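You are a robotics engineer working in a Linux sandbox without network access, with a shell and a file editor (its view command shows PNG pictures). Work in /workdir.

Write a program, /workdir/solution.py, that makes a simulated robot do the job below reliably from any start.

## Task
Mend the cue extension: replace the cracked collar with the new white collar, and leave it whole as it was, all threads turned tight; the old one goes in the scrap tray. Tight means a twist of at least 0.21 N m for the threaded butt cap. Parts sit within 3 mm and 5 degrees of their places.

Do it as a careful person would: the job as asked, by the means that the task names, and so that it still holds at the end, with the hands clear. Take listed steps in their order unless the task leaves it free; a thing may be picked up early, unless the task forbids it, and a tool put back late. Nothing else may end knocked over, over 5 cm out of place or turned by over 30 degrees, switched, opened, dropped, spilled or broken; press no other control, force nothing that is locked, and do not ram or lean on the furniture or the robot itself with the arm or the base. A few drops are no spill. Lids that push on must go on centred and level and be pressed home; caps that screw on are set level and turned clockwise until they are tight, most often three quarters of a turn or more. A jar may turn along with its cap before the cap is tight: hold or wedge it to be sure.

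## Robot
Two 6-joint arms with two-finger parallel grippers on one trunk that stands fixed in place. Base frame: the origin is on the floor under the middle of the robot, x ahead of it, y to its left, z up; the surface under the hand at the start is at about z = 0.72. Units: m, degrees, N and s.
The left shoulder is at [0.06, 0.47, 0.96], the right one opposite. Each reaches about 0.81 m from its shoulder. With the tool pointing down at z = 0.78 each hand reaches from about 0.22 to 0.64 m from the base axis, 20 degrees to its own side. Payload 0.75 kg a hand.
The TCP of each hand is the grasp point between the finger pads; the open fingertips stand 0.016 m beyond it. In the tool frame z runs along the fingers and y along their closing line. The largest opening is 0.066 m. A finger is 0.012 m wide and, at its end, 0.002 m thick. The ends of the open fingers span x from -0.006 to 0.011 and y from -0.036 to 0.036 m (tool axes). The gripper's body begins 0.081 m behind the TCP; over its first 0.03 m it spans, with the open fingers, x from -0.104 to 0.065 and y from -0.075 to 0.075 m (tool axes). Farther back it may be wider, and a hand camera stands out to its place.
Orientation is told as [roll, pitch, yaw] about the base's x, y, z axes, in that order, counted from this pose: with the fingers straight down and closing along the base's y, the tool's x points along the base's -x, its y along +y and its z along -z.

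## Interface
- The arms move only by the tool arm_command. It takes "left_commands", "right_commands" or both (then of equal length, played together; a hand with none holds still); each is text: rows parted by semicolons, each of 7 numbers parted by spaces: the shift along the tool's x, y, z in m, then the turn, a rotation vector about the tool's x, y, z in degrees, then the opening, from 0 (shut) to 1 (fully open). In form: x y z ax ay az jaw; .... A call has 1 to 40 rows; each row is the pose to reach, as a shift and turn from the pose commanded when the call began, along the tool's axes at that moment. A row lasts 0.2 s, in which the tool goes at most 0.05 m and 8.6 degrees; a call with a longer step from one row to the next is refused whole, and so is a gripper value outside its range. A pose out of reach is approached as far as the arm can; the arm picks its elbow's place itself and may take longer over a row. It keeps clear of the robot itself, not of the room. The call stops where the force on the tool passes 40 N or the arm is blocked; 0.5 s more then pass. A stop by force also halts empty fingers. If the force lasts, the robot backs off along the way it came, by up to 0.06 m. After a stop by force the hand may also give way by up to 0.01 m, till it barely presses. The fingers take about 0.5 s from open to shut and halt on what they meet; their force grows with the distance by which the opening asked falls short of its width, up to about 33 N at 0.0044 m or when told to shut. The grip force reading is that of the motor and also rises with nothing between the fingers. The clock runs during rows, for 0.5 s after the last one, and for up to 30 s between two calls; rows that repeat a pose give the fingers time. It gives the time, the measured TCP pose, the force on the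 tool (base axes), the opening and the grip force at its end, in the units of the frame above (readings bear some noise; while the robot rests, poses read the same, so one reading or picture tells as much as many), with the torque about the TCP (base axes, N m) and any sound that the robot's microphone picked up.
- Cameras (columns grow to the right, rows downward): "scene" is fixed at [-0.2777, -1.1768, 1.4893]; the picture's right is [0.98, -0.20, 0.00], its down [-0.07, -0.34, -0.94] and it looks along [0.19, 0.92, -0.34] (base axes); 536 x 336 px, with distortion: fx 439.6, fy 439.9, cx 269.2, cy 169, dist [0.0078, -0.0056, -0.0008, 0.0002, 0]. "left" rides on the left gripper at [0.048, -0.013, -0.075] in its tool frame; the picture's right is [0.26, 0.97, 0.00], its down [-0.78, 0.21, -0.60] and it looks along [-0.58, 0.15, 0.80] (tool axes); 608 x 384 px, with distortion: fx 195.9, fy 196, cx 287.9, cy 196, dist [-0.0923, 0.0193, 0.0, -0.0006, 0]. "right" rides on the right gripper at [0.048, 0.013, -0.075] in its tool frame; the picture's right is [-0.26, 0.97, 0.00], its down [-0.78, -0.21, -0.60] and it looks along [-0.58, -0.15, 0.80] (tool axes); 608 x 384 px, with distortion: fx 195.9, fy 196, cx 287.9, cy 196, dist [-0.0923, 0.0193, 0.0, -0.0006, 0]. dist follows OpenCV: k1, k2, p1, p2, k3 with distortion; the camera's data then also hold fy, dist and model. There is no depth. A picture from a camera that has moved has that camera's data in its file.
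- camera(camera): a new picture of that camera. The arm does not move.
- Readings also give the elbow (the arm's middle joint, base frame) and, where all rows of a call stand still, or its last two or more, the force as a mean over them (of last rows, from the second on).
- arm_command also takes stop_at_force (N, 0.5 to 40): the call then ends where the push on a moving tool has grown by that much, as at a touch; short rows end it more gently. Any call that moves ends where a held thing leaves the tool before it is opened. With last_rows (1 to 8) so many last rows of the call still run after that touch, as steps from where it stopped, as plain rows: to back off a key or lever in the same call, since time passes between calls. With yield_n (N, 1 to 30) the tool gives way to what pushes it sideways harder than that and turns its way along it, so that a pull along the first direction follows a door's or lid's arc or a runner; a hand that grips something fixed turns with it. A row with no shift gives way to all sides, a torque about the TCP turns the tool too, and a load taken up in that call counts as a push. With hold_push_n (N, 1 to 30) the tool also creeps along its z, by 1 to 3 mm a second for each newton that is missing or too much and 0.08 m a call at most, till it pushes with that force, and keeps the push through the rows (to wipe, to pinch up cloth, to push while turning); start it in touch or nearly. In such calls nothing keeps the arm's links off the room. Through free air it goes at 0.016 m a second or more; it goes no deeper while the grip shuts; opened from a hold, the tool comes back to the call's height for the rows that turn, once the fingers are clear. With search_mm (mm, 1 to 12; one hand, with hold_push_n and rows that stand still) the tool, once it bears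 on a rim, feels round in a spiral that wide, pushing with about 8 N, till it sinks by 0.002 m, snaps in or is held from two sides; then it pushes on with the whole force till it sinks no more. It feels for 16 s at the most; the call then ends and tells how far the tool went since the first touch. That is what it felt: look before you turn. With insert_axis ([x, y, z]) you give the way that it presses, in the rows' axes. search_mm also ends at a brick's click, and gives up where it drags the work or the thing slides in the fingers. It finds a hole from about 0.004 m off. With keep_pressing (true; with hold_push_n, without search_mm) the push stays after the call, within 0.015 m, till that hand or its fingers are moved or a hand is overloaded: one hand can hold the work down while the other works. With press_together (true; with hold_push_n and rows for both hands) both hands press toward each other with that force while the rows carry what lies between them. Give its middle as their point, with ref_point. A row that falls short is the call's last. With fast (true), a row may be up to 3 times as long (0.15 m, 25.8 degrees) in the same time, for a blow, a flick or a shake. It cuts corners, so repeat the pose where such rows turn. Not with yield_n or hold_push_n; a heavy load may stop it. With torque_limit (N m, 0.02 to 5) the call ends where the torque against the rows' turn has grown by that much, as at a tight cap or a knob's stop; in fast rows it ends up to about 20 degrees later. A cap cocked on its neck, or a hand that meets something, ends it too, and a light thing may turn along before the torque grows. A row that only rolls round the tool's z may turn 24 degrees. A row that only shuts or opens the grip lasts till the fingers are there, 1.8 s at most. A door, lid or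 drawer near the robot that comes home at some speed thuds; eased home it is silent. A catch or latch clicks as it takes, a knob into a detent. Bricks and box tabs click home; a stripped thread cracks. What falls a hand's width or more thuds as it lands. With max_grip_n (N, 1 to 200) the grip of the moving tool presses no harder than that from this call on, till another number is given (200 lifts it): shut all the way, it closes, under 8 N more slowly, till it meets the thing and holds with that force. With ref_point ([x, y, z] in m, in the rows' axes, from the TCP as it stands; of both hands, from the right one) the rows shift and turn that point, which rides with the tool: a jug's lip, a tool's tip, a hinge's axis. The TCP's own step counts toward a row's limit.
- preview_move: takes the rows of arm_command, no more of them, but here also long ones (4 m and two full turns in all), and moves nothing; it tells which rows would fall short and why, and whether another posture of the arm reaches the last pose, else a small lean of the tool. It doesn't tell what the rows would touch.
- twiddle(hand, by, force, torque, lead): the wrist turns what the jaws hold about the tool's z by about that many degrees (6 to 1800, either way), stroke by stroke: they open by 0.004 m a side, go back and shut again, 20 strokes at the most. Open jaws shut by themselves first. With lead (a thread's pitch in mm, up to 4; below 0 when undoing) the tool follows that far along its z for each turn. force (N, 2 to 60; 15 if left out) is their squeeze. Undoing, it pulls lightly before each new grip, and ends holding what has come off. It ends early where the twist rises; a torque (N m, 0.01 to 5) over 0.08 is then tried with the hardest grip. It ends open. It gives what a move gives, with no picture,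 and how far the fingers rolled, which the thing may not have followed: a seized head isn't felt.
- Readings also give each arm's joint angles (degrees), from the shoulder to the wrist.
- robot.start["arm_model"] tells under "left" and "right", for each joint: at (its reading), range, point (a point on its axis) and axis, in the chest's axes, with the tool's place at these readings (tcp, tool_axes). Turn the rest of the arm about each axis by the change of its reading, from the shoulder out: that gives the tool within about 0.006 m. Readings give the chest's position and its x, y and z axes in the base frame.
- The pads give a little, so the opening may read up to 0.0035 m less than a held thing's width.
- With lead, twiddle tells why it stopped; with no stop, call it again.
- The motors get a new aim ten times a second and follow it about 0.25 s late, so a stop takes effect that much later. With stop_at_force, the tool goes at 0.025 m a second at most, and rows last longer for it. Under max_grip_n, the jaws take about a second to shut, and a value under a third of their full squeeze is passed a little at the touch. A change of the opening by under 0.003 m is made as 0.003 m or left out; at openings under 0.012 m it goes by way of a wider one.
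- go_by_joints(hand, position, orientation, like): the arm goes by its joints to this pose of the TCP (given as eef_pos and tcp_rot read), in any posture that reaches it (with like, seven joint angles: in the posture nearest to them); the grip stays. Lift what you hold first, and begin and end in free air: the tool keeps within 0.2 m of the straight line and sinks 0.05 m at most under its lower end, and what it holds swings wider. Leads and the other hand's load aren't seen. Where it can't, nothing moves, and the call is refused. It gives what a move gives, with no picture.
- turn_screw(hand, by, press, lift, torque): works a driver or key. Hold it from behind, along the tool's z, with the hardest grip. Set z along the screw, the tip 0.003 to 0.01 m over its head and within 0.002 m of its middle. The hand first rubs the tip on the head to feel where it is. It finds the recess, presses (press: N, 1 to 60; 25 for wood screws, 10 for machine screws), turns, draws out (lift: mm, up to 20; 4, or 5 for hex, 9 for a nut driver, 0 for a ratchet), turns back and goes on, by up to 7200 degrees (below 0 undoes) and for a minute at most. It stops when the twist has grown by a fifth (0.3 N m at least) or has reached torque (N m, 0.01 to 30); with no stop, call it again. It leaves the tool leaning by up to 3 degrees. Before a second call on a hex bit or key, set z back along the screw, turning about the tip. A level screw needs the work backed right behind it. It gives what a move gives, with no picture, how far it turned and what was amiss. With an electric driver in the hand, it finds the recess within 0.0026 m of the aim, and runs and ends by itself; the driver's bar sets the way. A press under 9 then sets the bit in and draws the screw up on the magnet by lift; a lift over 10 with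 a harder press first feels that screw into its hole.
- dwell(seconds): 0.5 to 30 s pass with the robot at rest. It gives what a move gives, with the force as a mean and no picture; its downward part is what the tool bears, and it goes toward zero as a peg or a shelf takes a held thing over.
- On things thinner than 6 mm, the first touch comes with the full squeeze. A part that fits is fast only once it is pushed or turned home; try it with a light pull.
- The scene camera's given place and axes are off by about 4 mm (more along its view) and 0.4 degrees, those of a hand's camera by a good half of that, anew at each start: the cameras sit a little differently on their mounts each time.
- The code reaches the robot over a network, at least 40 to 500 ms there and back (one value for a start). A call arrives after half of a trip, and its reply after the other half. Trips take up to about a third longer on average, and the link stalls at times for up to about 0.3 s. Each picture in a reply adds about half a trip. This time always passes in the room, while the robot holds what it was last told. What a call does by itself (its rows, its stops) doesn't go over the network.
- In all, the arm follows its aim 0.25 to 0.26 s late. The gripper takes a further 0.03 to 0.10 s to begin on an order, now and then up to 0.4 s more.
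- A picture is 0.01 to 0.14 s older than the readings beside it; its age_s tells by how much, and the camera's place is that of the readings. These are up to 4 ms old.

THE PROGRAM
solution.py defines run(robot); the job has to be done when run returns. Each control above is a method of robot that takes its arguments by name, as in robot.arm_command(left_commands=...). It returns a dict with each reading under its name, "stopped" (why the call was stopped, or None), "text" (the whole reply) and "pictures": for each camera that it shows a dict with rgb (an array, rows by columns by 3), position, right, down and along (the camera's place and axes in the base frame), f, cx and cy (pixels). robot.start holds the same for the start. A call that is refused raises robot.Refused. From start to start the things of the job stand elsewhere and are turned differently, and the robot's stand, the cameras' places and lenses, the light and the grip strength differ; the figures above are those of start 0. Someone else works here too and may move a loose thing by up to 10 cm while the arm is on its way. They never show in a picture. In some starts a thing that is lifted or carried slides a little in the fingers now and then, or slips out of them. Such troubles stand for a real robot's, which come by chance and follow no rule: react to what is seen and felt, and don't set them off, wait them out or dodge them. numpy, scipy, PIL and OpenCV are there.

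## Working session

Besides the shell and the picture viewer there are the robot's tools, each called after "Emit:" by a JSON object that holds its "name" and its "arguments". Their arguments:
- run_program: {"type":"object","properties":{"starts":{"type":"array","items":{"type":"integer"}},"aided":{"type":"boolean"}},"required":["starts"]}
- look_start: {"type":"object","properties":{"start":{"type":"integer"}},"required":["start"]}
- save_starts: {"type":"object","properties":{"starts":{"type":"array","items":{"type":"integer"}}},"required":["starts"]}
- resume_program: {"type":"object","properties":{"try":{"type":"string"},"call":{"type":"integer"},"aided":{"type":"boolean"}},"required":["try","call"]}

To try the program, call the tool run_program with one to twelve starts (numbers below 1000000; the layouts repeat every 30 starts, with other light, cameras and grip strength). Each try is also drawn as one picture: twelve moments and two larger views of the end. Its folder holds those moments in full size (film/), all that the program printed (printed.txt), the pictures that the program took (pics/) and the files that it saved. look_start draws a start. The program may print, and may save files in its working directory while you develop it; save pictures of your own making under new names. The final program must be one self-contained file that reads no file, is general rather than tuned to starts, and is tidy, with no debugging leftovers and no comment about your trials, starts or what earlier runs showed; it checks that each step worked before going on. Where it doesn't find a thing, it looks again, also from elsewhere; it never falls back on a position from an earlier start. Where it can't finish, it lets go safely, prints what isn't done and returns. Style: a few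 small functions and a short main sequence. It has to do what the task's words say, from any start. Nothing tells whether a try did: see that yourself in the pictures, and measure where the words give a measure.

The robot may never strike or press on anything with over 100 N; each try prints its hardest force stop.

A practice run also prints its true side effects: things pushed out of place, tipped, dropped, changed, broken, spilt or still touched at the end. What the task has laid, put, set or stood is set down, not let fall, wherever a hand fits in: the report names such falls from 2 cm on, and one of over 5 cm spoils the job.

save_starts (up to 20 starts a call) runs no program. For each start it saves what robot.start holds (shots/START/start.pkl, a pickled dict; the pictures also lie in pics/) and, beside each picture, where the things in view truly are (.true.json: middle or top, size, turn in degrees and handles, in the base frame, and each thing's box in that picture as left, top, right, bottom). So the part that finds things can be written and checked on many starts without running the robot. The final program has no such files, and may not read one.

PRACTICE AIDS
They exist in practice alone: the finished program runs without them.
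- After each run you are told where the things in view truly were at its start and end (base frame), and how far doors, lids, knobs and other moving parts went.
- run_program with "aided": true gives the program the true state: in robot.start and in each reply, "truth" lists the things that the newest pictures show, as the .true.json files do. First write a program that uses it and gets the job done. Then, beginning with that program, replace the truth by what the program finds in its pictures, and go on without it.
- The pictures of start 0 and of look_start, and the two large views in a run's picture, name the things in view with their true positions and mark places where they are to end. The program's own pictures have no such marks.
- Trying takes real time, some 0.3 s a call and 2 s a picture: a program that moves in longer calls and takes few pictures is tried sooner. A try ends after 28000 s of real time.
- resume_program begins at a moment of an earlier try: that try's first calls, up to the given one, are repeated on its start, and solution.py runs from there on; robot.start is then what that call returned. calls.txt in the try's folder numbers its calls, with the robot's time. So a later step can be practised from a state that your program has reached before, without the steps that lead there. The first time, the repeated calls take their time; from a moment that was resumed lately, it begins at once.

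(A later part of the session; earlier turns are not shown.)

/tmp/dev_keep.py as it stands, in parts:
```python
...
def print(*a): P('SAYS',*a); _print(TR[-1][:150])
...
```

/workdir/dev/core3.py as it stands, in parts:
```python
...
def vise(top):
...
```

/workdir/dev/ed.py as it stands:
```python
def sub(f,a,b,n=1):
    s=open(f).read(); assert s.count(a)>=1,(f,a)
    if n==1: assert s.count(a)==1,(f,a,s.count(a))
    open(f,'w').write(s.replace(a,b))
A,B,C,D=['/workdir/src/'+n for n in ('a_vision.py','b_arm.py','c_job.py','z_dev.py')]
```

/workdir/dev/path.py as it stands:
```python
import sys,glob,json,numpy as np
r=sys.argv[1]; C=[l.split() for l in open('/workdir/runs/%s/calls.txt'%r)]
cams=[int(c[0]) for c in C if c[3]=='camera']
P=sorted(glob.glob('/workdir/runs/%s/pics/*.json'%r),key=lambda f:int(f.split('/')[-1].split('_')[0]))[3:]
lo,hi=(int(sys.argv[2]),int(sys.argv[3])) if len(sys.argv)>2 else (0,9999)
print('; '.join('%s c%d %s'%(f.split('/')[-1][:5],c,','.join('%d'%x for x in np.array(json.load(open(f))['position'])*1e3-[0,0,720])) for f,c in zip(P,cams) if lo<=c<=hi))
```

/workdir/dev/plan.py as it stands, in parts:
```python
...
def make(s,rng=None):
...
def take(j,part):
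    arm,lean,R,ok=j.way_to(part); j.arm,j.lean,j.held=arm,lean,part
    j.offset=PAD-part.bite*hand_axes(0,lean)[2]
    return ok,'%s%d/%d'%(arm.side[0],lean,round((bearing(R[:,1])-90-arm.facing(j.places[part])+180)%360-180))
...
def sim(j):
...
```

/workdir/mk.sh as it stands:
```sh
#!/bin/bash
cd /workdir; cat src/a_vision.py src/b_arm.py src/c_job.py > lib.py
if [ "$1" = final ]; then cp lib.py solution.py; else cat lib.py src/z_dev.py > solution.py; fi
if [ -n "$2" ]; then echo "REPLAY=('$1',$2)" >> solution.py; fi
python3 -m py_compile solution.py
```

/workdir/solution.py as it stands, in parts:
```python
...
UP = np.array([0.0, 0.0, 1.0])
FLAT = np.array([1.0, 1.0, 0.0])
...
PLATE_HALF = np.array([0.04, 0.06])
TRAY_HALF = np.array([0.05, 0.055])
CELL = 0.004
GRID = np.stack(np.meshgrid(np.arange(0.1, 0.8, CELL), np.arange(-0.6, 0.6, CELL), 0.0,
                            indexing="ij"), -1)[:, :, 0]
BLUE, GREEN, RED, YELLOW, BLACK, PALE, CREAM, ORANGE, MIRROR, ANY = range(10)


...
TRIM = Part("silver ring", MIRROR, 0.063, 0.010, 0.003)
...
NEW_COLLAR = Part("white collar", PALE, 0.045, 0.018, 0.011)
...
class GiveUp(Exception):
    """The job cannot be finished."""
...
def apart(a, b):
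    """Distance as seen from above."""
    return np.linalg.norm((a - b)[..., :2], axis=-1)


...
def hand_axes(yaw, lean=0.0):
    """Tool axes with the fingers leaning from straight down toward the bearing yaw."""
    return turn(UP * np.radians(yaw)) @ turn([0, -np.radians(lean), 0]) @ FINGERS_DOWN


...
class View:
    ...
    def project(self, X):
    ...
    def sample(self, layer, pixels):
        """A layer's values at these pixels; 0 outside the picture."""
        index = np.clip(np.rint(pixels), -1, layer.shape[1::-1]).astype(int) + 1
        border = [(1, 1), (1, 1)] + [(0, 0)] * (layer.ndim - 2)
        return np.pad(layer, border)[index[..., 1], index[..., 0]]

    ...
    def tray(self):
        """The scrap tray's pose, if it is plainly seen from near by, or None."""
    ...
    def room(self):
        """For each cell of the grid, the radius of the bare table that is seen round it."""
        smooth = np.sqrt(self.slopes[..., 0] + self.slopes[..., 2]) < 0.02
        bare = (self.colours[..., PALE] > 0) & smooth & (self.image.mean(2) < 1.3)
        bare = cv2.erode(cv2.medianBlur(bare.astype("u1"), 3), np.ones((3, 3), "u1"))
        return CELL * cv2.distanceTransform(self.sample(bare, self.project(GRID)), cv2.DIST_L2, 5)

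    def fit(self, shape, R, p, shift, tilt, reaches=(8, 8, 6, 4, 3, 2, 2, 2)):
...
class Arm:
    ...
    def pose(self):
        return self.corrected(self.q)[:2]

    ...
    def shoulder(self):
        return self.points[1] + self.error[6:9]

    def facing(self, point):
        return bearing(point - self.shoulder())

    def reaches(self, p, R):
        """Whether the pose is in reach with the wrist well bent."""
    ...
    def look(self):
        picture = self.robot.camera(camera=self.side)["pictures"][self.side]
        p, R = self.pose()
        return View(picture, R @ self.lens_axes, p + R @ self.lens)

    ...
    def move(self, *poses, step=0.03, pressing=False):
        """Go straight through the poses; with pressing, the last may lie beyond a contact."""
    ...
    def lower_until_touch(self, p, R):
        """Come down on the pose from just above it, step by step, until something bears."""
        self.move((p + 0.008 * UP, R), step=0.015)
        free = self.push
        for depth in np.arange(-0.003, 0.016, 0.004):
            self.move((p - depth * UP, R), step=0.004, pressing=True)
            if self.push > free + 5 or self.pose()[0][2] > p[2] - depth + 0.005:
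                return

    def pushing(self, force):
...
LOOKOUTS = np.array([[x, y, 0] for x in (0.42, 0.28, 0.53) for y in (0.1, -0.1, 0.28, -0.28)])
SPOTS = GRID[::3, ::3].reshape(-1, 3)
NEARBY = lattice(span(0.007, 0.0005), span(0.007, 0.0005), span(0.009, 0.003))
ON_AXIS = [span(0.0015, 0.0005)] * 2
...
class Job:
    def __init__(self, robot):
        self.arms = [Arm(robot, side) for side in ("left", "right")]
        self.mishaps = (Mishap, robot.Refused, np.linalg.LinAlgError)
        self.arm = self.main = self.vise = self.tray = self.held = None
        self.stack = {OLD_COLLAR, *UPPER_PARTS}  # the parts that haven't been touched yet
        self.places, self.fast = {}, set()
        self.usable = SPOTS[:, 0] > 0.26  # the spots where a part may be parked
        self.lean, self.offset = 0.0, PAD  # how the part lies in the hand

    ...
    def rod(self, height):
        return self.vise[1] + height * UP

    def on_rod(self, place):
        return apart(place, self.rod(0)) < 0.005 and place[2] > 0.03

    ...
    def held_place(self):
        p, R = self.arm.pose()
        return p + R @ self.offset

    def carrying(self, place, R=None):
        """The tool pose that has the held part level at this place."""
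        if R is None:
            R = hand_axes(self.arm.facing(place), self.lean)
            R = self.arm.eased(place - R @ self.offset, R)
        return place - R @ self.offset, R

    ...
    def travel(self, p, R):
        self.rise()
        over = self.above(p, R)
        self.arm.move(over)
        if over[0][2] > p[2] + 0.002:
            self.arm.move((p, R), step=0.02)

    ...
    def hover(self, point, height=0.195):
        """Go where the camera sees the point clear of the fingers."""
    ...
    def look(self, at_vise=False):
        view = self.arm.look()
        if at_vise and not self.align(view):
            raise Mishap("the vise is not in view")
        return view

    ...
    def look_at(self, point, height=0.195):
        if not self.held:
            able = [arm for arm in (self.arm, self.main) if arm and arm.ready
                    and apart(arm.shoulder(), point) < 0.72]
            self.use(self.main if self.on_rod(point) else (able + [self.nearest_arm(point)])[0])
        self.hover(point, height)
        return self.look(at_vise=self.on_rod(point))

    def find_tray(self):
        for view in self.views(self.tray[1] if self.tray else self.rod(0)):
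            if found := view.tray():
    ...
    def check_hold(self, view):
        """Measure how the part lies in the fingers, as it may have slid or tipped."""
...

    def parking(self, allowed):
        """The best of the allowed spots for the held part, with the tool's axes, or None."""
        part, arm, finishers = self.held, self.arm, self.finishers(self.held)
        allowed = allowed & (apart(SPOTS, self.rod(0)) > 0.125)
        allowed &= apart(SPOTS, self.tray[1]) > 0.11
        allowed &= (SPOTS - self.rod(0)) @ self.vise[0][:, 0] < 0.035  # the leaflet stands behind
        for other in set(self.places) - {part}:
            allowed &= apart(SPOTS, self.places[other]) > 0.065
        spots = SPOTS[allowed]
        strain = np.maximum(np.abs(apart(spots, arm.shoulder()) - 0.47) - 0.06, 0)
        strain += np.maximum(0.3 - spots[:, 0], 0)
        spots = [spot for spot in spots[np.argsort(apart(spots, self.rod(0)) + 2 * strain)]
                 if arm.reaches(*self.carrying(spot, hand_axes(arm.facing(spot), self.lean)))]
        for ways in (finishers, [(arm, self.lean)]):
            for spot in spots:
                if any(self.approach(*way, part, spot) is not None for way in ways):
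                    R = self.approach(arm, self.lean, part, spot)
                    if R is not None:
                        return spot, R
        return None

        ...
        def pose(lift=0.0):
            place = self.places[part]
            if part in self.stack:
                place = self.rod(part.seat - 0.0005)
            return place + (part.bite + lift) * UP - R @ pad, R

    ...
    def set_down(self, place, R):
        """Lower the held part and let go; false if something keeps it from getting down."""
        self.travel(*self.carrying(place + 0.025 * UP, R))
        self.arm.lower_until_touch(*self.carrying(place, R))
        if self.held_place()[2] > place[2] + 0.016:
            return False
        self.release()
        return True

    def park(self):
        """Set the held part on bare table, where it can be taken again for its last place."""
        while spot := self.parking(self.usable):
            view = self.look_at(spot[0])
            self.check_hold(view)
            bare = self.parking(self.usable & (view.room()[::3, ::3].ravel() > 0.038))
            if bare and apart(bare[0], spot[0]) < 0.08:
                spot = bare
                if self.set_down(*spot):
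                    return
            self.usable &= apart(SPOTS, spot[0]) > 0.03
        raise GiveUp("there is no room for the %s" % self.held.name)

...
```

```bash
cd /workdir && cp solution.py /tmp/final_025.py && python3 - <<'EOF'
import sys; sys.path.insert(0,'dev')
from ed import *
sub(A,'''                            indexing="ij"), -1)[:, :, 0]
''','''                            indexing="ij"), -1)[:, :, 0]
SPOTS = GRID[::3, ::3].reshape(-1, 3)
''')
sub(C,'''SPOTS = GRID[::3, ::3].reshape(-1, 3)
''','')
sub(A,'''        """For each cell of the grid, the radius of the bare table that is seen round it."""''',
'''        """For each of the spots, the radius of the bare table that is seen round it."""''')
sub(A,'''        return CELL * cv2.distanceTransform(self.sample(bare, self.project(GRID)), cv2.DIST_L2, 5)
''','''        cells = cv2.distanceTransform(self.sample(bare, self.project(GRID)), cv2.DIST_L2, 5)
        return CELL * cells[::3, ::3].ravel()
''')
sub(B,'''        """Come down on the pose from just above it, step by step, until something bears."""
        self.move((p + 0.008 * UP, R), step=0.015)
        free = self.push
        for depth in np.arange(-0.003, 0.016, 0.004):
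            self.move((p - depth * UP, R), step=0.004, pressing=True)
            if self.push > free + 5 or self.pose()[0][2] > p[2] - depth + 0.005:
                return
''','''        """Come down on the pose from just above it, step by step; true once something bears."""
        self.move((p + 0.008 * UP, R), step=0.015)
        free = self.push
        for depth in np.arange(-0.003, 0.024, 0.004):
            self.move((p - depth * UP, R), step=0.004, pressing=True)
            if self.push > free + 5 or self.pose()[0][2] > p[2] - depth + 0.005:
                return True
        return False
''')
sub(C,'''        self.usable = SPOTS[:, 0] > 0.26  # the spots where a part may be parked
''','''        self.room = np.full(len(SPOTS), 0.027)  # until seen bare, a spot counts as cramped
''')
sub(C,'''        self.hover(point, height)
        return self.look(at_vise=self.on_rod(point))
''','''        self.hover(point, height)
        view = self.look(at_vise=self.on_rod(point))
        self.room = np.maximum(self.room, view.room())
        return view
''')
sub(C,'''    def parking(self, allowed):
        """The best of the allowed spots for the held part, with the tool's axes, or None."""
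        part, arm, finishers = self.held, self.arm, self.finishers(self.held)
        allowed = allowed & (apart(SPOTS, self.rod(0)) > 0.125)
        allowed &= apart(SPOTS, self.tray[1]) > 0.11
        allowed &= (SPOTS - self.rod(0)) @ self.vise[0][:, 0] < 0.035  # the leaflet stands behind
        for other in set(self.places) - {part}:
            allowed &= apart(SPOTS, self.places[other]) > 0.065
        spots = SPOTS[allowed]
        strain = np.maximum(np.abs(apart(spots, arm.shoulder()) - 0.47) - 0.06, 0)
        strain += np.maximum(0.3 - spots[:, 0], 0)
        spots = [spot for spot in spots[np.argsort(apart(spots, self.rod(0)) + 2 * strain)]
                 if arm.reaches(*self.carrying(spot, hand_axes(arm.facing(spot), self.lean)))]
''','''    def parking(self, room):
        """The best spot for the held part, by the room round each, and the tool's axes, or None."""
        part, arm, finishers = self.held, self.arm, self.finishers(self.held)
        behind = (SPOTS - self.rod(0)) @ self.vise[0][:, 0]  # toward the leaflet
        gaps = [apart(SPOTS, place) - 0.05 for other, place in self.places.items()
                if other is not part]
        spare = np.min([room - 0.026, SPOTS[:, 0] - 0.245, 0.05 - behind, *gaps,
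                        apart(SPOTS, self.rod(0)) - 0.11, apart(SPOTS, self.tray[1]) - 0.095], 0)
        strain = np.maximum(np.abs(apart(SPOTS, arm.shoulder()) - 0.47) - 0.06, 0)
        strain += np.maximum(0.3 - SPOTS[:, 0], 0)
        cost = apart(SPOTS, self.rod(0)) + 2 * strain + 20 * np.maximum(0.014 - spare, 0)
        spots = [spot for spot in SPOTS[spare > 0][np.argsort(cost[spare > 0])]
                 if arm.reaches(*self.carrying(spot, hand_axes(arm.facing(spot), self.lean)))]
''')
sub(C,'''        """Lower the held part and let go; false if something keeps it from getting down."""
        self.travel(*self.carrying(place + 0.025 * UP, R))
        self.arm.lower_until_touch(*self.carrying(place, R))
        if self.held_place()[2] > place[2] + 0.016:
            return False
''','''        """Lower the held part and let go; false if it does not come to bear at that height."""
        self.travel(*self.carrying(place + 0.025 * UP, R))
        bears = self.arm.lower_until_touch(*self.carrying(place, R))
        if not bears or self.held_place()[2] > place[2] + 0.016:
            return False
''')
sub(C,'''        while spot := self.parking(self.usable):
            view = self.look_at(spot[0])
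            self.check_hold(view)
            bare = self.parking(self.usable & (view.room()[::3, ::3].ravel() > 0.038))
            if bare and apart(bare[0], spot[0]) < 0.08:
                spot = bare
                if self.set_down(*spot):
                    return
            self.usable &= apart(SPOTS, spot[0]) > 0.03
''','''        untried = np.ones(len(SPOTS), bool)
        while spot := self.parking(self.room * untried):
            view = self.look_at(spot[0])
            self.check_hold(view)
            bare = self.parking(view.room() * untried)
            if bare and apart(bare[0], spot[0]) < 0.08:
                spot = bare
                if self.set_down(*spot):
                    return
            untried &= apart(SPOTS, spot[0]) > 0.03
''')
EOF
./mk.sh; cat > dev/plan2.py <<'EOF'
import sys; sys.path.insert(0,'/workdir/dev')
import plan
from plan import *
from scipy.ndimage import distance_transform_edt
def room(j):
    L=(GRID-j.rod(0))
    ok=(GRID[...,0]>0.2)&(L[...,1]>(-0.28 if j.rod(0)[1]>-0.1 else -0.14))
    if j.rod(0)[1]>-0.1: ok&=~((L[...,1]>0.3)&(np.abs(L[...,0]+0.05)<0.1))
    ok&=(np.abs(L@j.vise[0])[...,:2]>PLATE_HALF+0.01).any(-1)
    ok&=(np.abs((GRID-j.tray[1])@j.tray[0])[...,:2]>TRAY_HALF+0.005).any(-1)
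    for p,q in j.places.items():
        if p is not j.held: ok&=apart(GRID,q)>0.022
    return (CELL*distance_transform_edt(ok))[::3,::3].ravel()-0.004
def park(j):
    r=j.parking(room(j))
    if r is None: raise GiveUp('no room '+j.held.name)
    gap=min(apart(r[0],q) for p,q in j.places.items() if p is not j.held)
    j.places[j.held]=r[0]; return '(%d,%d g%d)'%(*(r[0][:2]*1e3),gap*1e3)
plan.park=park
def capacity(j):
    n=0
    take(j,TRIM); j.places={NEW_COLLAR:j.places[NEW_COLLAR]}
    try:
        while n<16:
            j.held=TRIM._replace(name='d%d'%n); park(j); n+=1
    except GiveUp: pass
    return n
if __name__=='__main__':
    rng=np.random.default_rng(0)
    for s in map(int,sys.argv[2:]) if len(sys.argv)>2 else range(30):
        t=time.time(); print(s,'cap',capacity(make(s)),sim(make(s))[:150],'%.1fs'%(time.time()-t),flush=True)
        for k in range(int(sys.argv[1])):
            j=make(s,rng); d=rng.uniform(-.012,.012,3)*FLAT
            j.vise=(j.vise[0],j.vise[1]+d); j.tray=(j.tray[0],j.tray[1]+d); j.places={p:q+d for p,q in j.places.items()}
            r=sim(j)
            if '!!!' in r: print('    ',r)
EOF
timeout 550 python3 dev/plan2.py 2
```

```text
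0 cap 12 (304,-95 g124) (352,-155 g76) (292,-23 g72) (340,-227 g72) (280,-155 g64) (364,72 g62) r22/0 | r10/0 | r10/0 | r10/0 | r10/0 | r10/0 | r0/-15 | r10/0  1.0s
1 cap 14 (412,-167 g105) (292,-23 g112) (448,-227 g69) (352,-191 g64) (268,-83 g64) (388,-251 g64) r22/0 | r10/15 | r10/0 | r10/15 | r10/0 | r10/0 | r0/0 | r10 1.1s
2 cap 16 (448,180 g124) (304,0 g126) (376,180 g72) (292,72 g72) (412,240 g69) (448,300 g69) l22/0 (352,-47 g67) r10/0 | l10/0 | l10/-45 | l10/0 | l10/0 | l10/0 2.0s
3 cap 16 (352,108 g124) (472,288 g75) (340,180 g72) (388,48 g69) (316,48 g69) (460,360 g72) l22/0 | l10/0 | l10/0 | l10/0 | l10/0 | l10/0 | l0/0 | l10/0 | 1.2s
4 cap 16 (448,180 g89) (304,0 g126) (304,120 g120) (376,180 g72) (412,240 g69) (280,60 g64) l22/0 (352,-47 g67) r10/0 | l10/0 | l10/0 | l10/0 | l10/0 | l10/0 | 1.6s
5 cap 16 (304,0 g126) (304,120 g120) (340,180 g69) (448,240 g69) (280,60 g64) (376,240 g65) l22/0 (352,-47 g67) r10/0 | l10/0 | l10/0 | l10/0 | l10/0 | l10/0 | 1.6s
6 cap 16 (448,180 g69) (304,0 g126) (304,120 g86) (400,228 g67) (280,60 g64) (328,192 g68) l22/0 (352,-47 g67) r10/0 | l10/0 | l10/0 | l10/0 | l10/0 | l10/0 |  1.5s
7 cap 16 (352,108 g124) (340,180 g72) (388,48 g69) (400,276 g69) (316,48 g69) (460,360 g66) l22/0 | l10/0 | l10/0 | l10/0 | l10/0 | l10/0 | l0/0 | l10/0 | 1.0s
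8 cap 16 (448,180 g124) (304,0 g126) (304,120 g73) (376,180 g72) (412,240 g69) (280,60 g64) l22/0 (352,-47 g67) r10/0 | l16/-60 | l10/0 | l10/0 | l10/0 | l10/0 1.5s
9 cap 16 (424,228 g117) (340,108 g72) (364,36 g75) (496,240 g72) (460,300 g69) (304,0 g69) l22/0 | l10/0 | l10/0 | l10/0 | l10/0 | l10/0 | l0/0 | l10/0 | 1.2s
10 cap 16 (424,228 g76) (340,108 g69) (364,36 g75) (496,240 g72) (460,300 g69) (304,0 g69) l22/0 | l10/-15 | l10/0 | l10/0 | l10/0 | l10/0 | l0/0 | l10/0 | 1.3s
11 cap 16 (424,228 g124) (364,36 g92) (352,168 g72) (496,240 g72) (460,300 g69) (304,0 g69) l22/0 | l10/0 | l10/0 | l10/0 | l10/0 | l10/0 | l0/0 | l10/0 | 1.0s
12 cap 16 (424,228 g124) (364,36 g110) (496,240 g72) (364,192 g63) (304,72 g69) (460,300 g69) l22/0 | l10/0 | l10/0 | l10/0 | l10/0 | l10/0 | l0/0 | l10/0 | 1.1s
13 cap 16 (424,228 g124) (364,36 g125) (364,192 g69) (496,240 g72) (340,96 g64) (460,300 g69) l22/0 | l10/0 | l10/0 | l10/0 | l10/0 | l10/0 | l0/0 | l10/0 | 1.0s
14 cap 16 (340,60 g95) (496,180 g109) (424,204 g72) (328,132 g67) (304,0 g69) (472,252 g67) l22/0 (364,-23 g64) r10/-30 | l10/-30 | l10/0 | l10/0 | l10/0 | l10/ 1.9s
15 cap 13 (304,-95 g124) (352,-155 g76) (292,-23 g72) (316,36 g64) (340,-227 g72) (280,-155 g64) r22/0 | l10/0 (388,84 g86) r16/0 | r10/0 | r10/0 | r10/0 | r10/ 1.0s
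16 cap 15 (448,180 g124) (304,0 g91) (304,120 g120) (376,180 g72) (412,240 g69) (280,60 g64) l22/0 (280,-59 g64) r10/0 | l10/0 | l10/0 | l10/0 | l10/0 | l10/0 | 1.4s
17 cap 16 (340,108 g125) (364,36 g75) (412,228 g75) (352,180 g72) (436,300 g69) (304,0 g69) l22/0 | l10/0 | l10/0 | l10/0 | l10/0 | l10/0 | l0/0 | l10/0 | 1.0s
18 cap 16 (448,180 g122) (304,0 g126) (292,84 g75) (376,204 g71) (424,252 g67) (448,312 g64) l22/0 (352,-47 g67) r10/0 | l10/0 | l10/-45 | l10/0 | l10/0 | l10/0 1.5s
19 cap 15 (448,180 g124) (304,120 g126) (376,180 g72) (292,36 g84) (412,240 g69) (448,300 g69) l22/0 (268,-23 g63) r10/30 | l10/0 | l10/-45 | l10/0 | l10/0 | l1 1.4s
20 cap 13 (304,-95 g124) (352,-155 g76) (292,-23 g72) (316,36 g64) (340,-227 g72) (280,-155 g64) r22/0 | l10/0 (388,84 g86) r16/0 | r10/0 | r10/0 | r10/0 | r10/ 1.2s
21 cap 16 (424,228 g104) (340,108 g125) (364,36 g75) (364,192 g69) (496,252 g73) (448,300 g67) l22/0 | l10/45 | l10/0 | l10/0 | l10/0 | l10/0 | l0/0 | l10/0 | 1.2s
22 cap 16 (304,0 g126) (304,120 g120) (376,180 g93) (424,228 g67) (280,60 g64) (436,300 g72) l22/0 (352,-47 g67) r10/0 | l10/0 | l10/0 | l10/0 | l10/0 | l10/0 | 1.4s
23 cap 16 (412,180 g84) (388,108 g75) (544,252 g66) (436,252 g66) (364,36 g75) (340,156 g67) l22/0 (316,84 g67) r10/30 | l10/0 | l10/0 | l10/0 | l10/0 | l10/0 | 1.4s
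24 cap 16 (448,180 g124) (304,120 g126) (376,180 g72) (292,36 g64) (412,240 g69) (448,300 g69) l22/0 (340,-83 g66) r10/0 | l10/0 | l10/-45 | l10/0 | l10/0 | l10 1.3s
25 cap 16 (448,180 g101) (304,0 g126) (304,120 g73) (400,228 g67) (280,60 g64) (448,276 g67) l22/0 (352,-47 g67) r10/0 | l10/0 | l10/0 | l10/0 | l10/0 | l10/0 | 1.5s
26 cap 16 (448,180 g84) (304,0 g126) (304,120 g71) (388,216 g69) (280,60 g64) (448,252 g69) l22/0 (352,-47 g67) r10/0 | l10/-45 | l10/0 | l10/0 | l10/0 | l10/0  1.6s
27 cap 16 (352,108 g113) (460,288 g97) (340,180 g69) (388,48 g69) (316,48 g69) (496,348 g69) l22/0 | l10/45 | l10/-15 | l10/0 | l10/0 | l10/0 | l0/0 | l10/0 | 1.0s
28 cap 16 (448,180 g124) (304,120 g120) (376,180 g72) (292,36 g65) (412,240 g69) (304,-35 g66) l22/0 (340,-95 g69) r10/0 | l10/60 | l10/0 | l10/0 | l10/0 | l10/ 1.6s
29 cap 16 (352,-191 g125) (400,-275 g96) (304,-131 g76) (316,-47 g84) (364,0 g67) (520,-59 g127) r22/0 | r34/105 (580,-107 g76) r16/0 | r10/0 | r10/0 | r10/45 | 2.2s
```

```bash
cd /workdir && ./mk.sh && sed -i 's/ + 20 \* np.maximum(0.014 - spare, 0)/ + 20 * np.maximum(0.028 - room, 0)/' solution.py && grep -n "cost = " solution.py && for s in 5009 5039 5063 5180 5262; do echo == $s; cat runs/025_start$s/printed.txt; grep -v -E "arm_command$|camera$" runs/025_start$s/calls.txt | cut -c1-220; done
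```

```text
962:        cost = apart(SPOTS, self.rod(0)) + 2 * strain + 20 * np.maximum(0.028 - room, 0)
== 5009
Trying again: the brass weight is not where it was
The cue extension is mended.
== 5039
Trying again: the part is no longer in the fingers
Trying again: the red sleeve is not where it was
The cue extension is mended.
== 5063
Trying again: the red sleeve is not where it was
The cue extension is mended.
== 5180
Trying again: the vise is not in view
The cue extension is mended.
== 5262
Trying again: the brass weight is not where it was
The cue extension is mended.
```

Emit:
{"name": "run_program", "arguments": {"starts": [5041,5145,5108,5039], "aided": false}}

```text
start 5041: the program ran to its end; ended at 776 s after 517 calls; force stops 0; side effects: none; picture: runs/026_start5041/film.png
truly, at the start (base frame, m): white collar middle [0.312, -0.135, 0.729], turned 48.0 degrees; silver trim ring middle [0.415, -0.04, 0.788], turned -90.0 degrees; red wooden sleeve middle [0.415, -0.04, 0.807], turned -90.0 degrees; brass balance weight middle [0.415, -0.04, 0.828], turned -90.0 degrees; threaded butt cap middle [0.415, -0.04, 0.855], turned -90.0 degrees; push-on bumper middle [0.415, -0.04, 0.876], turned -90.0 degrees; cracked collar middle [0.415, -0.04, 0.774], turned -90.0 degrees; scrap tray top [0.334, 0.114, 0.724], turned -108.0 degrees; orange scrap tray middle [0.334, 0.114, 0.732], turned -108.0 degrees; red tape gun middle [0.364, 0.365, 0.749], turned 0.0 degrees
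truly, at the end (base frame, m): white collar middle [0.415, -0.04, 0.774], turned -23.0 degrees; silver trim ring middle [0.415, -0.04, 0.788], turned -93.0 degrees; red wooden sleeve middle [0.415, -0.04, 0.807], turned -129.0 degrees; brass balance weight middle [0.415, -0.04, 0.828], turned -49.0 degrees; blue inlay ring middle [0.415, -0.04, 0.84], turned -76.0 degrees; threaded butt cap middle [0.415, -0.04, 0.855], turned -132.0 degrees; push-on bumper middle [0.415, -0.04, 0.876], turned -89.0 degrees; cracked collar middle [0.338, 0.124, 0.733], turned -77.0 degrees; red tape gun middle [0.364, 0.365, 0.749], turned 0.0 degrees; brown carton back bottom flap middle [0.316, 0.59, 0.731], turned to 0.0 degrees (shut 90.0, open 0.0); brown carton back wall middle [0.405, 0.59, 0.731], turned to 178.0 degrees (shut 90.0, open 0.0)
truly, parts that move: brown carton right bottom flap turns from 90 (shut) to 0 (open) degrees: -0 at the start, -0 to -0 on the way, -0 at the end; brown carton back bottom flap turns from 90 (shut) to 0 (open) degrees: 0 at the start, 0 to 0 on the way, 0 at the end; brown carton right wall turns from 90 (shut) to 0 (open) degrees: 2 at the start, 2 to 2 on the way, 2 at the end; brown carton back wall turns from 90 (shut) to 0 (open) degrees: 178 at the start, 178 to 178 on the way, 178 at the end; brown carton back top flap turns from 90 (shut) to 0 (open) degrees: 0 at the start, 0 to 0 on the way, 0 at the end; brown carton right top flap turns from 90 (shut) to 0 (open) degrees: -0 at the start, -0 to -0 on the way, -0 at the end
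#516 SAYS The cue extension is mended.

start 5145: the program ran to its end; ended at 1008 s after 571 calls; force stops 1, the hardest at 40 N; side effects: none; picture: runs/026_start5145/film.png
truly, at the start (base frame, m): white collar middle [0.323, 0.131, 0.729], turned -164.0 degrees; silver trim ring middle [0.415, -0.04, 0.788], turned -90.0 degrees; red wooden sleeve middle [0.415, -0.04, 0.807], turned -90.0 degrees; brass balance weight middle [0.415, -0.04, 0.828], turned -90.0 degrees; blue inlay ring middle [0.415, -0.04, 0.84], turned -90.0 degrees; threaded butt cap middle [0.415, -0.04, 0.855], turned -90.0 degrees; cracked collar middle [0.415, -0.04, 0.774], turned -90.0 degrees; scrap tray top [0.455, -0.2, 0.724], turned -90.0 degrees; orange scrap tray middle [0.455, -0.2, 0.732], turned -90.0 degrees; red tape gun middle [0.364, 0.365, 0.749], turned 0.0 degrees
truly, at the end (base frame, m): white collar middle [0.415, -0.04, 0.774], turned -167.0 degrees; silver trim ring middle [0.415, -0.04, 0.788], turned -93.0 degrees; red wooden sleeve middle [0.415, -0.04, 0.807], turned -95.0 degrees; brass balance weight middle [0.415, -0.04, 0.828], turned -91.0 degrees; blue inlay ring middle [0.415, -0.04, 0.84], turned -91.0 degrees; threaded butt cap middle [0.415, -0.04, 0.855], turned -51.0 degrees; push-on bumper middle [0.415, -0.04, 0.876], turned -90.0 degrees; cracked collar middle [0.461, -0.196, 0.733], turned -109.0 degrees; scrap tray top [0.457, -0.199, 0.724], turned -90.0 degrees; red tape gun middle [0.364, 0.365, 0.749], turned 0.0 degrees; orange scrap tray middle [0.457, -0.199, 0.732], turned -90.0 degrees; brown carton back wall middle [0.405, 0.59, 0.731], turned to 178.0 degrees (shut 90.0, open 0.0)
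truly, parts that move: brown carton right bottom flap turns from 90 (shut) to 0 (open) degrees: -0 at the start, -0 to -0 on the way, -0 at the end; brown carton back bottom flap turns from 90 (shut) to 0 (open) degrees: 0 at the start, 0 to 0 on the way, 0 at the end; brown carton right wall turns from 90 (shut) to 0 (open) degrees: 2 at the start, 2 to 2 on the way, 2 at the end; brown carton back wall turns from 90 (shut) to 0 (open) degrees: 178 at the start, 178 to 178 on the way, 178 at the end
#550 SAYS Trying again: stopped in row 3 (right hand): the force on the tool passed its limit at 40 N (the readings are from after the stop); the comm
#570 SAYS The cue extension is mended.

start 5108: the program ran to its end; ended at 951 s after 621 calls; force stops 0; side effects: none; picture: runs/026_start5108/film.png
truly, at the start (base frame, m): white collar middle [0.237, 0.15, 0.729], turned 142.0 degrees; silver trim ring middle [0.415, 0.06, 0.788], turned -90.0 degrees; red wooden sleeve middle [0.415, 0.06, 0.807], turned -90.0 degrees; brass balance weight middle [0.415, 0.06, 0.828], turned -90.0 degrees; blue inlay ring middle [0.415, 0.06, 0.84], turned -90.0 degrees; threaded butt cap middle [0.415, 0.06, 0.855], turned -90.0 degrees; push-on bumper middle [0.415, 0.06, 0.876], turned -90.0 degrees; cracked collar middle [0.415, 0.06, 0.774], turned -90.0 degrees; scrap tray top [0.455, -0.1, 0.724], turned -90.0 degrees; orange scrap tray middle [0.455, -0.1, 0.732], turned -90.0 degrees; cue extension leaflet middle [0.667, 0.024, 0.853], turned -97.0 degrees
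truly, at the end (base frame, m): brass balance weight middle [0.415, 0.06, 0.828], turned -86.0 degrees; blue inlay ring middle [0.415, 0.06, 0.84], turned -75.0 degrees; threaded butt cap middle [0.415, 0.06, 0.855], turned 143.0 degrees; push-on bumper middle [0.415, 0.06, 0.876], turned -90.0 degrees; cracked collar middle [0.46, -0.095, 0.733], turned -114.0 degrees; scrap tray top [0.455, -0.1, 0.724], turned -90.0 degrees; red tape gun middle [0.364, 0.465, 0.749], turned 0.0 degrees
#620 SAYS The cue extension is mended.

start 5039: the program ran to its end; ended at 769 s after 539 calls; force stops 0; side effects: none; picture: runs/026_start5039/film.png
truly, at the start (base frame, m): white collar middle [0.52, -0.217, 0.729], turned 74.0 degrees; red wooden sleeve middle [0.477, -0.18, 0.807], turned -135.0 degrees; brass balance weight middle [0.477, -0.18, 0.828], turned -135.0 degrees; blue inlay ring middle [0.477, -0.18, 0.84], turned -135.0 degrees; threaded butt cap middle [0.477, -0.18, 0.855], turned -135.0 degrees; push-on bumper middle [0.477, -0.18, 0.876], turned -135.0 degrees; cracked collar middle [0.477, -0.18, 0.774], turned -135.0 degrees; scrap tray top [0.416, -0.098, 0.724], turned -144.0 degrees; orange scrap tray middle [0.416, -0.098, 0.732], turned -144.0 degrees
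truly, at the end (base frame, m): white collar middle [0.477, -0.18, 0.774], turned -114.0 degrees; silver trim ring middle [0.477, -0.18, 0.788], turned -112.0 degrees; red wooden sleeve middle [0.477, -0.18, 0.807], turned 127.0 degrees; brass balance weight middle [0.477, -0.18, 0.828], turned -116.0 degrees; blue inlay ring middle [0.478, -0.18, 0.84], turned -119.0 degrees; threaded butt cap middle [0.477, -0.18, 0.855], turned -107.0 degrees; push-on bumper middle [0.477, -0.18, 0.876], turned -135.0 degrees; cracked collar middle [0.419, -0.091, 0.733], turned -113.0 degrees; scrap tray top [0.416, -0.097, 0.724], turned -144.0 degrees; orange scrap tray middle [0.416, -0.097, 0.732], turned -144.0 degrees
#538 SAYS The cue extension is mended.
```

```bash
cd /workdir && awk -F'[# ]' '$2>=520' runs/026_start5145/trace.txt | cut -c1-170; for s in 5041 5108 5039; do echo == $s; sed -n '/press_home/,$p' runs/026_start$s/trace.txt | grep -E "bear|HEARD|measure|spot" | cut -c1-150 | head -14; done
```

```text
#522  hold [ 3.36 -0.13 19.7 ] lean 10.0 0.70 at [400.27 -38.87 174.48] 
#527   settle x5 [-1.01 -0.23  0.25]
#528  hold [ 4.28  0.21 17.84] lean 10.0 0.72 at [396.98 -40.96 166.05] 
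#529   settle x1 [-0.49  0.33 -0.18]
#530   press z 169.6 [-0.08  0.39  3.33] F 3.8
#531   press z 167.0 [0.2  0.41 2.65] F 3.5
#533 PUT_ON bumper
#536  spot [399.01 -40.11 148.  ] 1.00 0.93 
#536 press_home right lean 10.0
#539   shut 0.0
#540   settle x1 [-0.63 -0.36 -1.06]
#542   bear [404.59 -36.9  191.19] [13.8, 14.6, 2.7]
#542   press z 191.2 [2.96 0.44 5.19] F 2.7
#543   bear [405.46 -38.96 182.98] [-6.7, -6.4, 1.9]
#544   bear [406.86 -40.15 181.21] [8.1, 9.6, 18.7]
#545   bear [406.55 -40.21 181.28] [3.5, 6.8, 13.2]
#546   bear [406.55 -40.6  180.96] [-6.7, -7.0, 21.1]
#547   bear [406.37 -40.54 181.  ] [8.2, 10.4, 21.2]
#548   bear [406.2  -40.53 180.84] [-9.6, -9.5, 26.4]
#549   bear [406.1  -40.58 180.89] [10.1, 12.8, 29.3]
#550   STOP stopped in row 3 (right hand): the force on the tool passed its limit at 40 N (the readings are from after the []
#550   HEARD snap
#550 SAYS Trying again: stopped in row 3 (right hand): the force on the tool passed its limit at 40 N (the readings are from after the stop); the commanded pose is now th
#551 PUT_ON bumper
#553  spot [398.92 -40.37 146.92] 1.00 0.95 
#553 press_home right lean 10.0
#556   shut 0.0
#557   settle x1 [ 0.4   0.51 -1.21]
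#559   bear [402.81 -35.7  187.39] [7.5, 7.9, 0.3]
#559   press z 187.4 [1.18 1.64 1.39] F 0.3
#560   bear [403.15 -36.23 181.49] [15.6, 16.9, 0.8]
#560   press z 181.5 [ 1.52  1.11 -0.51] F 0.8
#561   bear [403.33 -36.17 181.32] [-1.4, -2.1, 6.1]
#561   press z 181.3 [1.7  1.17 3.32] F 6.1
#564 PUT_ON bumper
#566  spot [398.88 -40.26 146.77] 1.00 0.93 
#566 SCRAP cracked collar
#568  spot [ 438.18 -196.69   -5.74] 0.99 0.75 
#570  tray [ 432. -200.    0.] -6.0
#570 SAYS The cue extension is mended.
== 5041
#504   bear [430.64 -40.42 187.84] [-4.2, -4.4, 0.7]
#505   bear [431.37 -39.65 185.22] [8.9, 12.0, 2.2]
#506   bear [431.64 -39.87 181.28] [-9.2, -13.8, 7.4]
#507   HEARD snap
#507   bear [431.99 -40.39 180.33] [6.4, 6.2, 20.7]
#512  spot [427.79 -45.21 148.56] 1.00 0.95 
#514  spot [341.31 114.64   5.78] 0.98 0.93 
== 5108
#605   bear [412.05  66.08 184.76] [12.9, -14.4, 1.7]
#606   bear [412.5   65.13 184.  ] [9.7, -10.6, 1.3]
#607   bear [412.58  65.53 180.18] [5.7, -9.3, 12.5]
#608   bear [412.25  65.94 180.19] [8.4, -11.9, 8.4]
#609   bear [412.39  65.9  180.14] [-7.2, 7.4, 16.8]
#610   bear [412.06  66.01 180.16] [6.2, -8.4, 15.7]
#611   HEARD snap
#611   bear [412.14  65.94 179.25] [-3.3, 3.2, 26.9]
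#616  spot [409.12  69.19 146.81] 0.99 0.97 
#618  spot [450.73 -86.18   6.75] 0.98 0.82 
== 5039
#523   bear [ 469.44 -181.11  187.32] [1.6, 0.1, 3.6]
#524   bear [ 468.99 -180.8   183.64] [0.4, 1.4, 3.5]
#525   bear [ 469.4  -180.36  183.55] [1.9, 1.0, 10.6]
#526   bear [ 469.11 -180.75  183.7 ] [-0.1, -1.0, -0.8]
#527   bear [ 469.32 -180.89  183.27] [-2.0, -0.3, 16.7]
#528   bear [ 468.87 -181.54  183.47] [9.3, 6.9, 15.0]
#529   HEARD snap
#529   bear [ 468.48 -180.95  182.62] [-3.5, -1.6, 22.6]
#534  spot [ 466.02 -183.68  146.71] 0.99 0.88 
#536  spot [407.08 -94.57  -1.08] 0.99 0.80 
```

```bash
cd /workdir && python3 dev/path.py 025_start5180 0 130; echo; python3 dev/path.py 025_start5180 280 420
```

```text
005_l c4 372,132,353; 009_r c7 326,-99,310; 010_r c8 326,-99,310; 011_r c9 326,-99,310; 014_r c11 273,-61,291; 017_r c13 388,-147,270; 019_r c15 360,-72,260; 022_r c17 245,36,235; 024_r c19 367,-78,258; 027_r c21 359,-75,250; 030_r c24 362,-75,259; 033_r c26 363,-75,232; 039_r c31 359,-75,256; 041_r c33 307,-187,265; 054_r c43 285,-179,258; 057_r c45 361,-76,257; 062_r c49 433,6,222; 073_r c58 438,7,227; 087_r c69 435,8,227; 098_r c78 435,7,228; 110_r c88 437,8,232; 119_r c96 370,-63,271; 122_r c98 269,-77,271; 134_r c109 251,-117,261; 137_r c111 362,-76,258; 140_r c114 363,-75,217; 142_r c116 363,-76,198; 146_r c119 363,-75,254; 148_r c121 242,-53,260

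333_l c290 357,118,268; 338_r c295 339,-2,251; 341_r c298 350,30,106; 343_r c300 351,31,85; 348_r c304 351,28,109; 351_r c307 359,-82,262; 354_r c310 358,-80,247; 365_r c320 365,-72,257; 367_r c322 224,-176,261; 370_r c325 251,-188,104; 372_r c327 251,-190,81; 377_r c332 252,-191,115; 381_r c335 365,-73,255; 386_r c340 363,-76,247; 394_r c348 362,-77,261; 396_r c350 290,-242,262; 399_r c353 293,-238,118; 402_r c355 290,-241,94; 407_r c360 292,-242,126; 410_r c363 367,-76,263; 413_r c366 362,-75,258; 422_r c375 363,-76,260; 425_r c377 281,13,262; 428_r c380 286,11,101; 430_r c382 284,12,84; 433_r c385 284,12,110; 436_r c388 365,-75,262; 440_r c392 362,-75,250; 453_r c404 361,-76,259; 455_r c406 244,-46,264; 458_r c409 248,-43,99; 460_r c411 245,-46,82; 466_r c417 246,-46,113; 469_r c420 366,-76,262
```

```bash
cd /workdir && ./mk.sh && grep -n "cost = " solution.py
```

```text
962:        cost = apart(SPOTS, self.rod(0)) + 2 * strain + 20 * np.maximum(0.014 - spare, 0)
```

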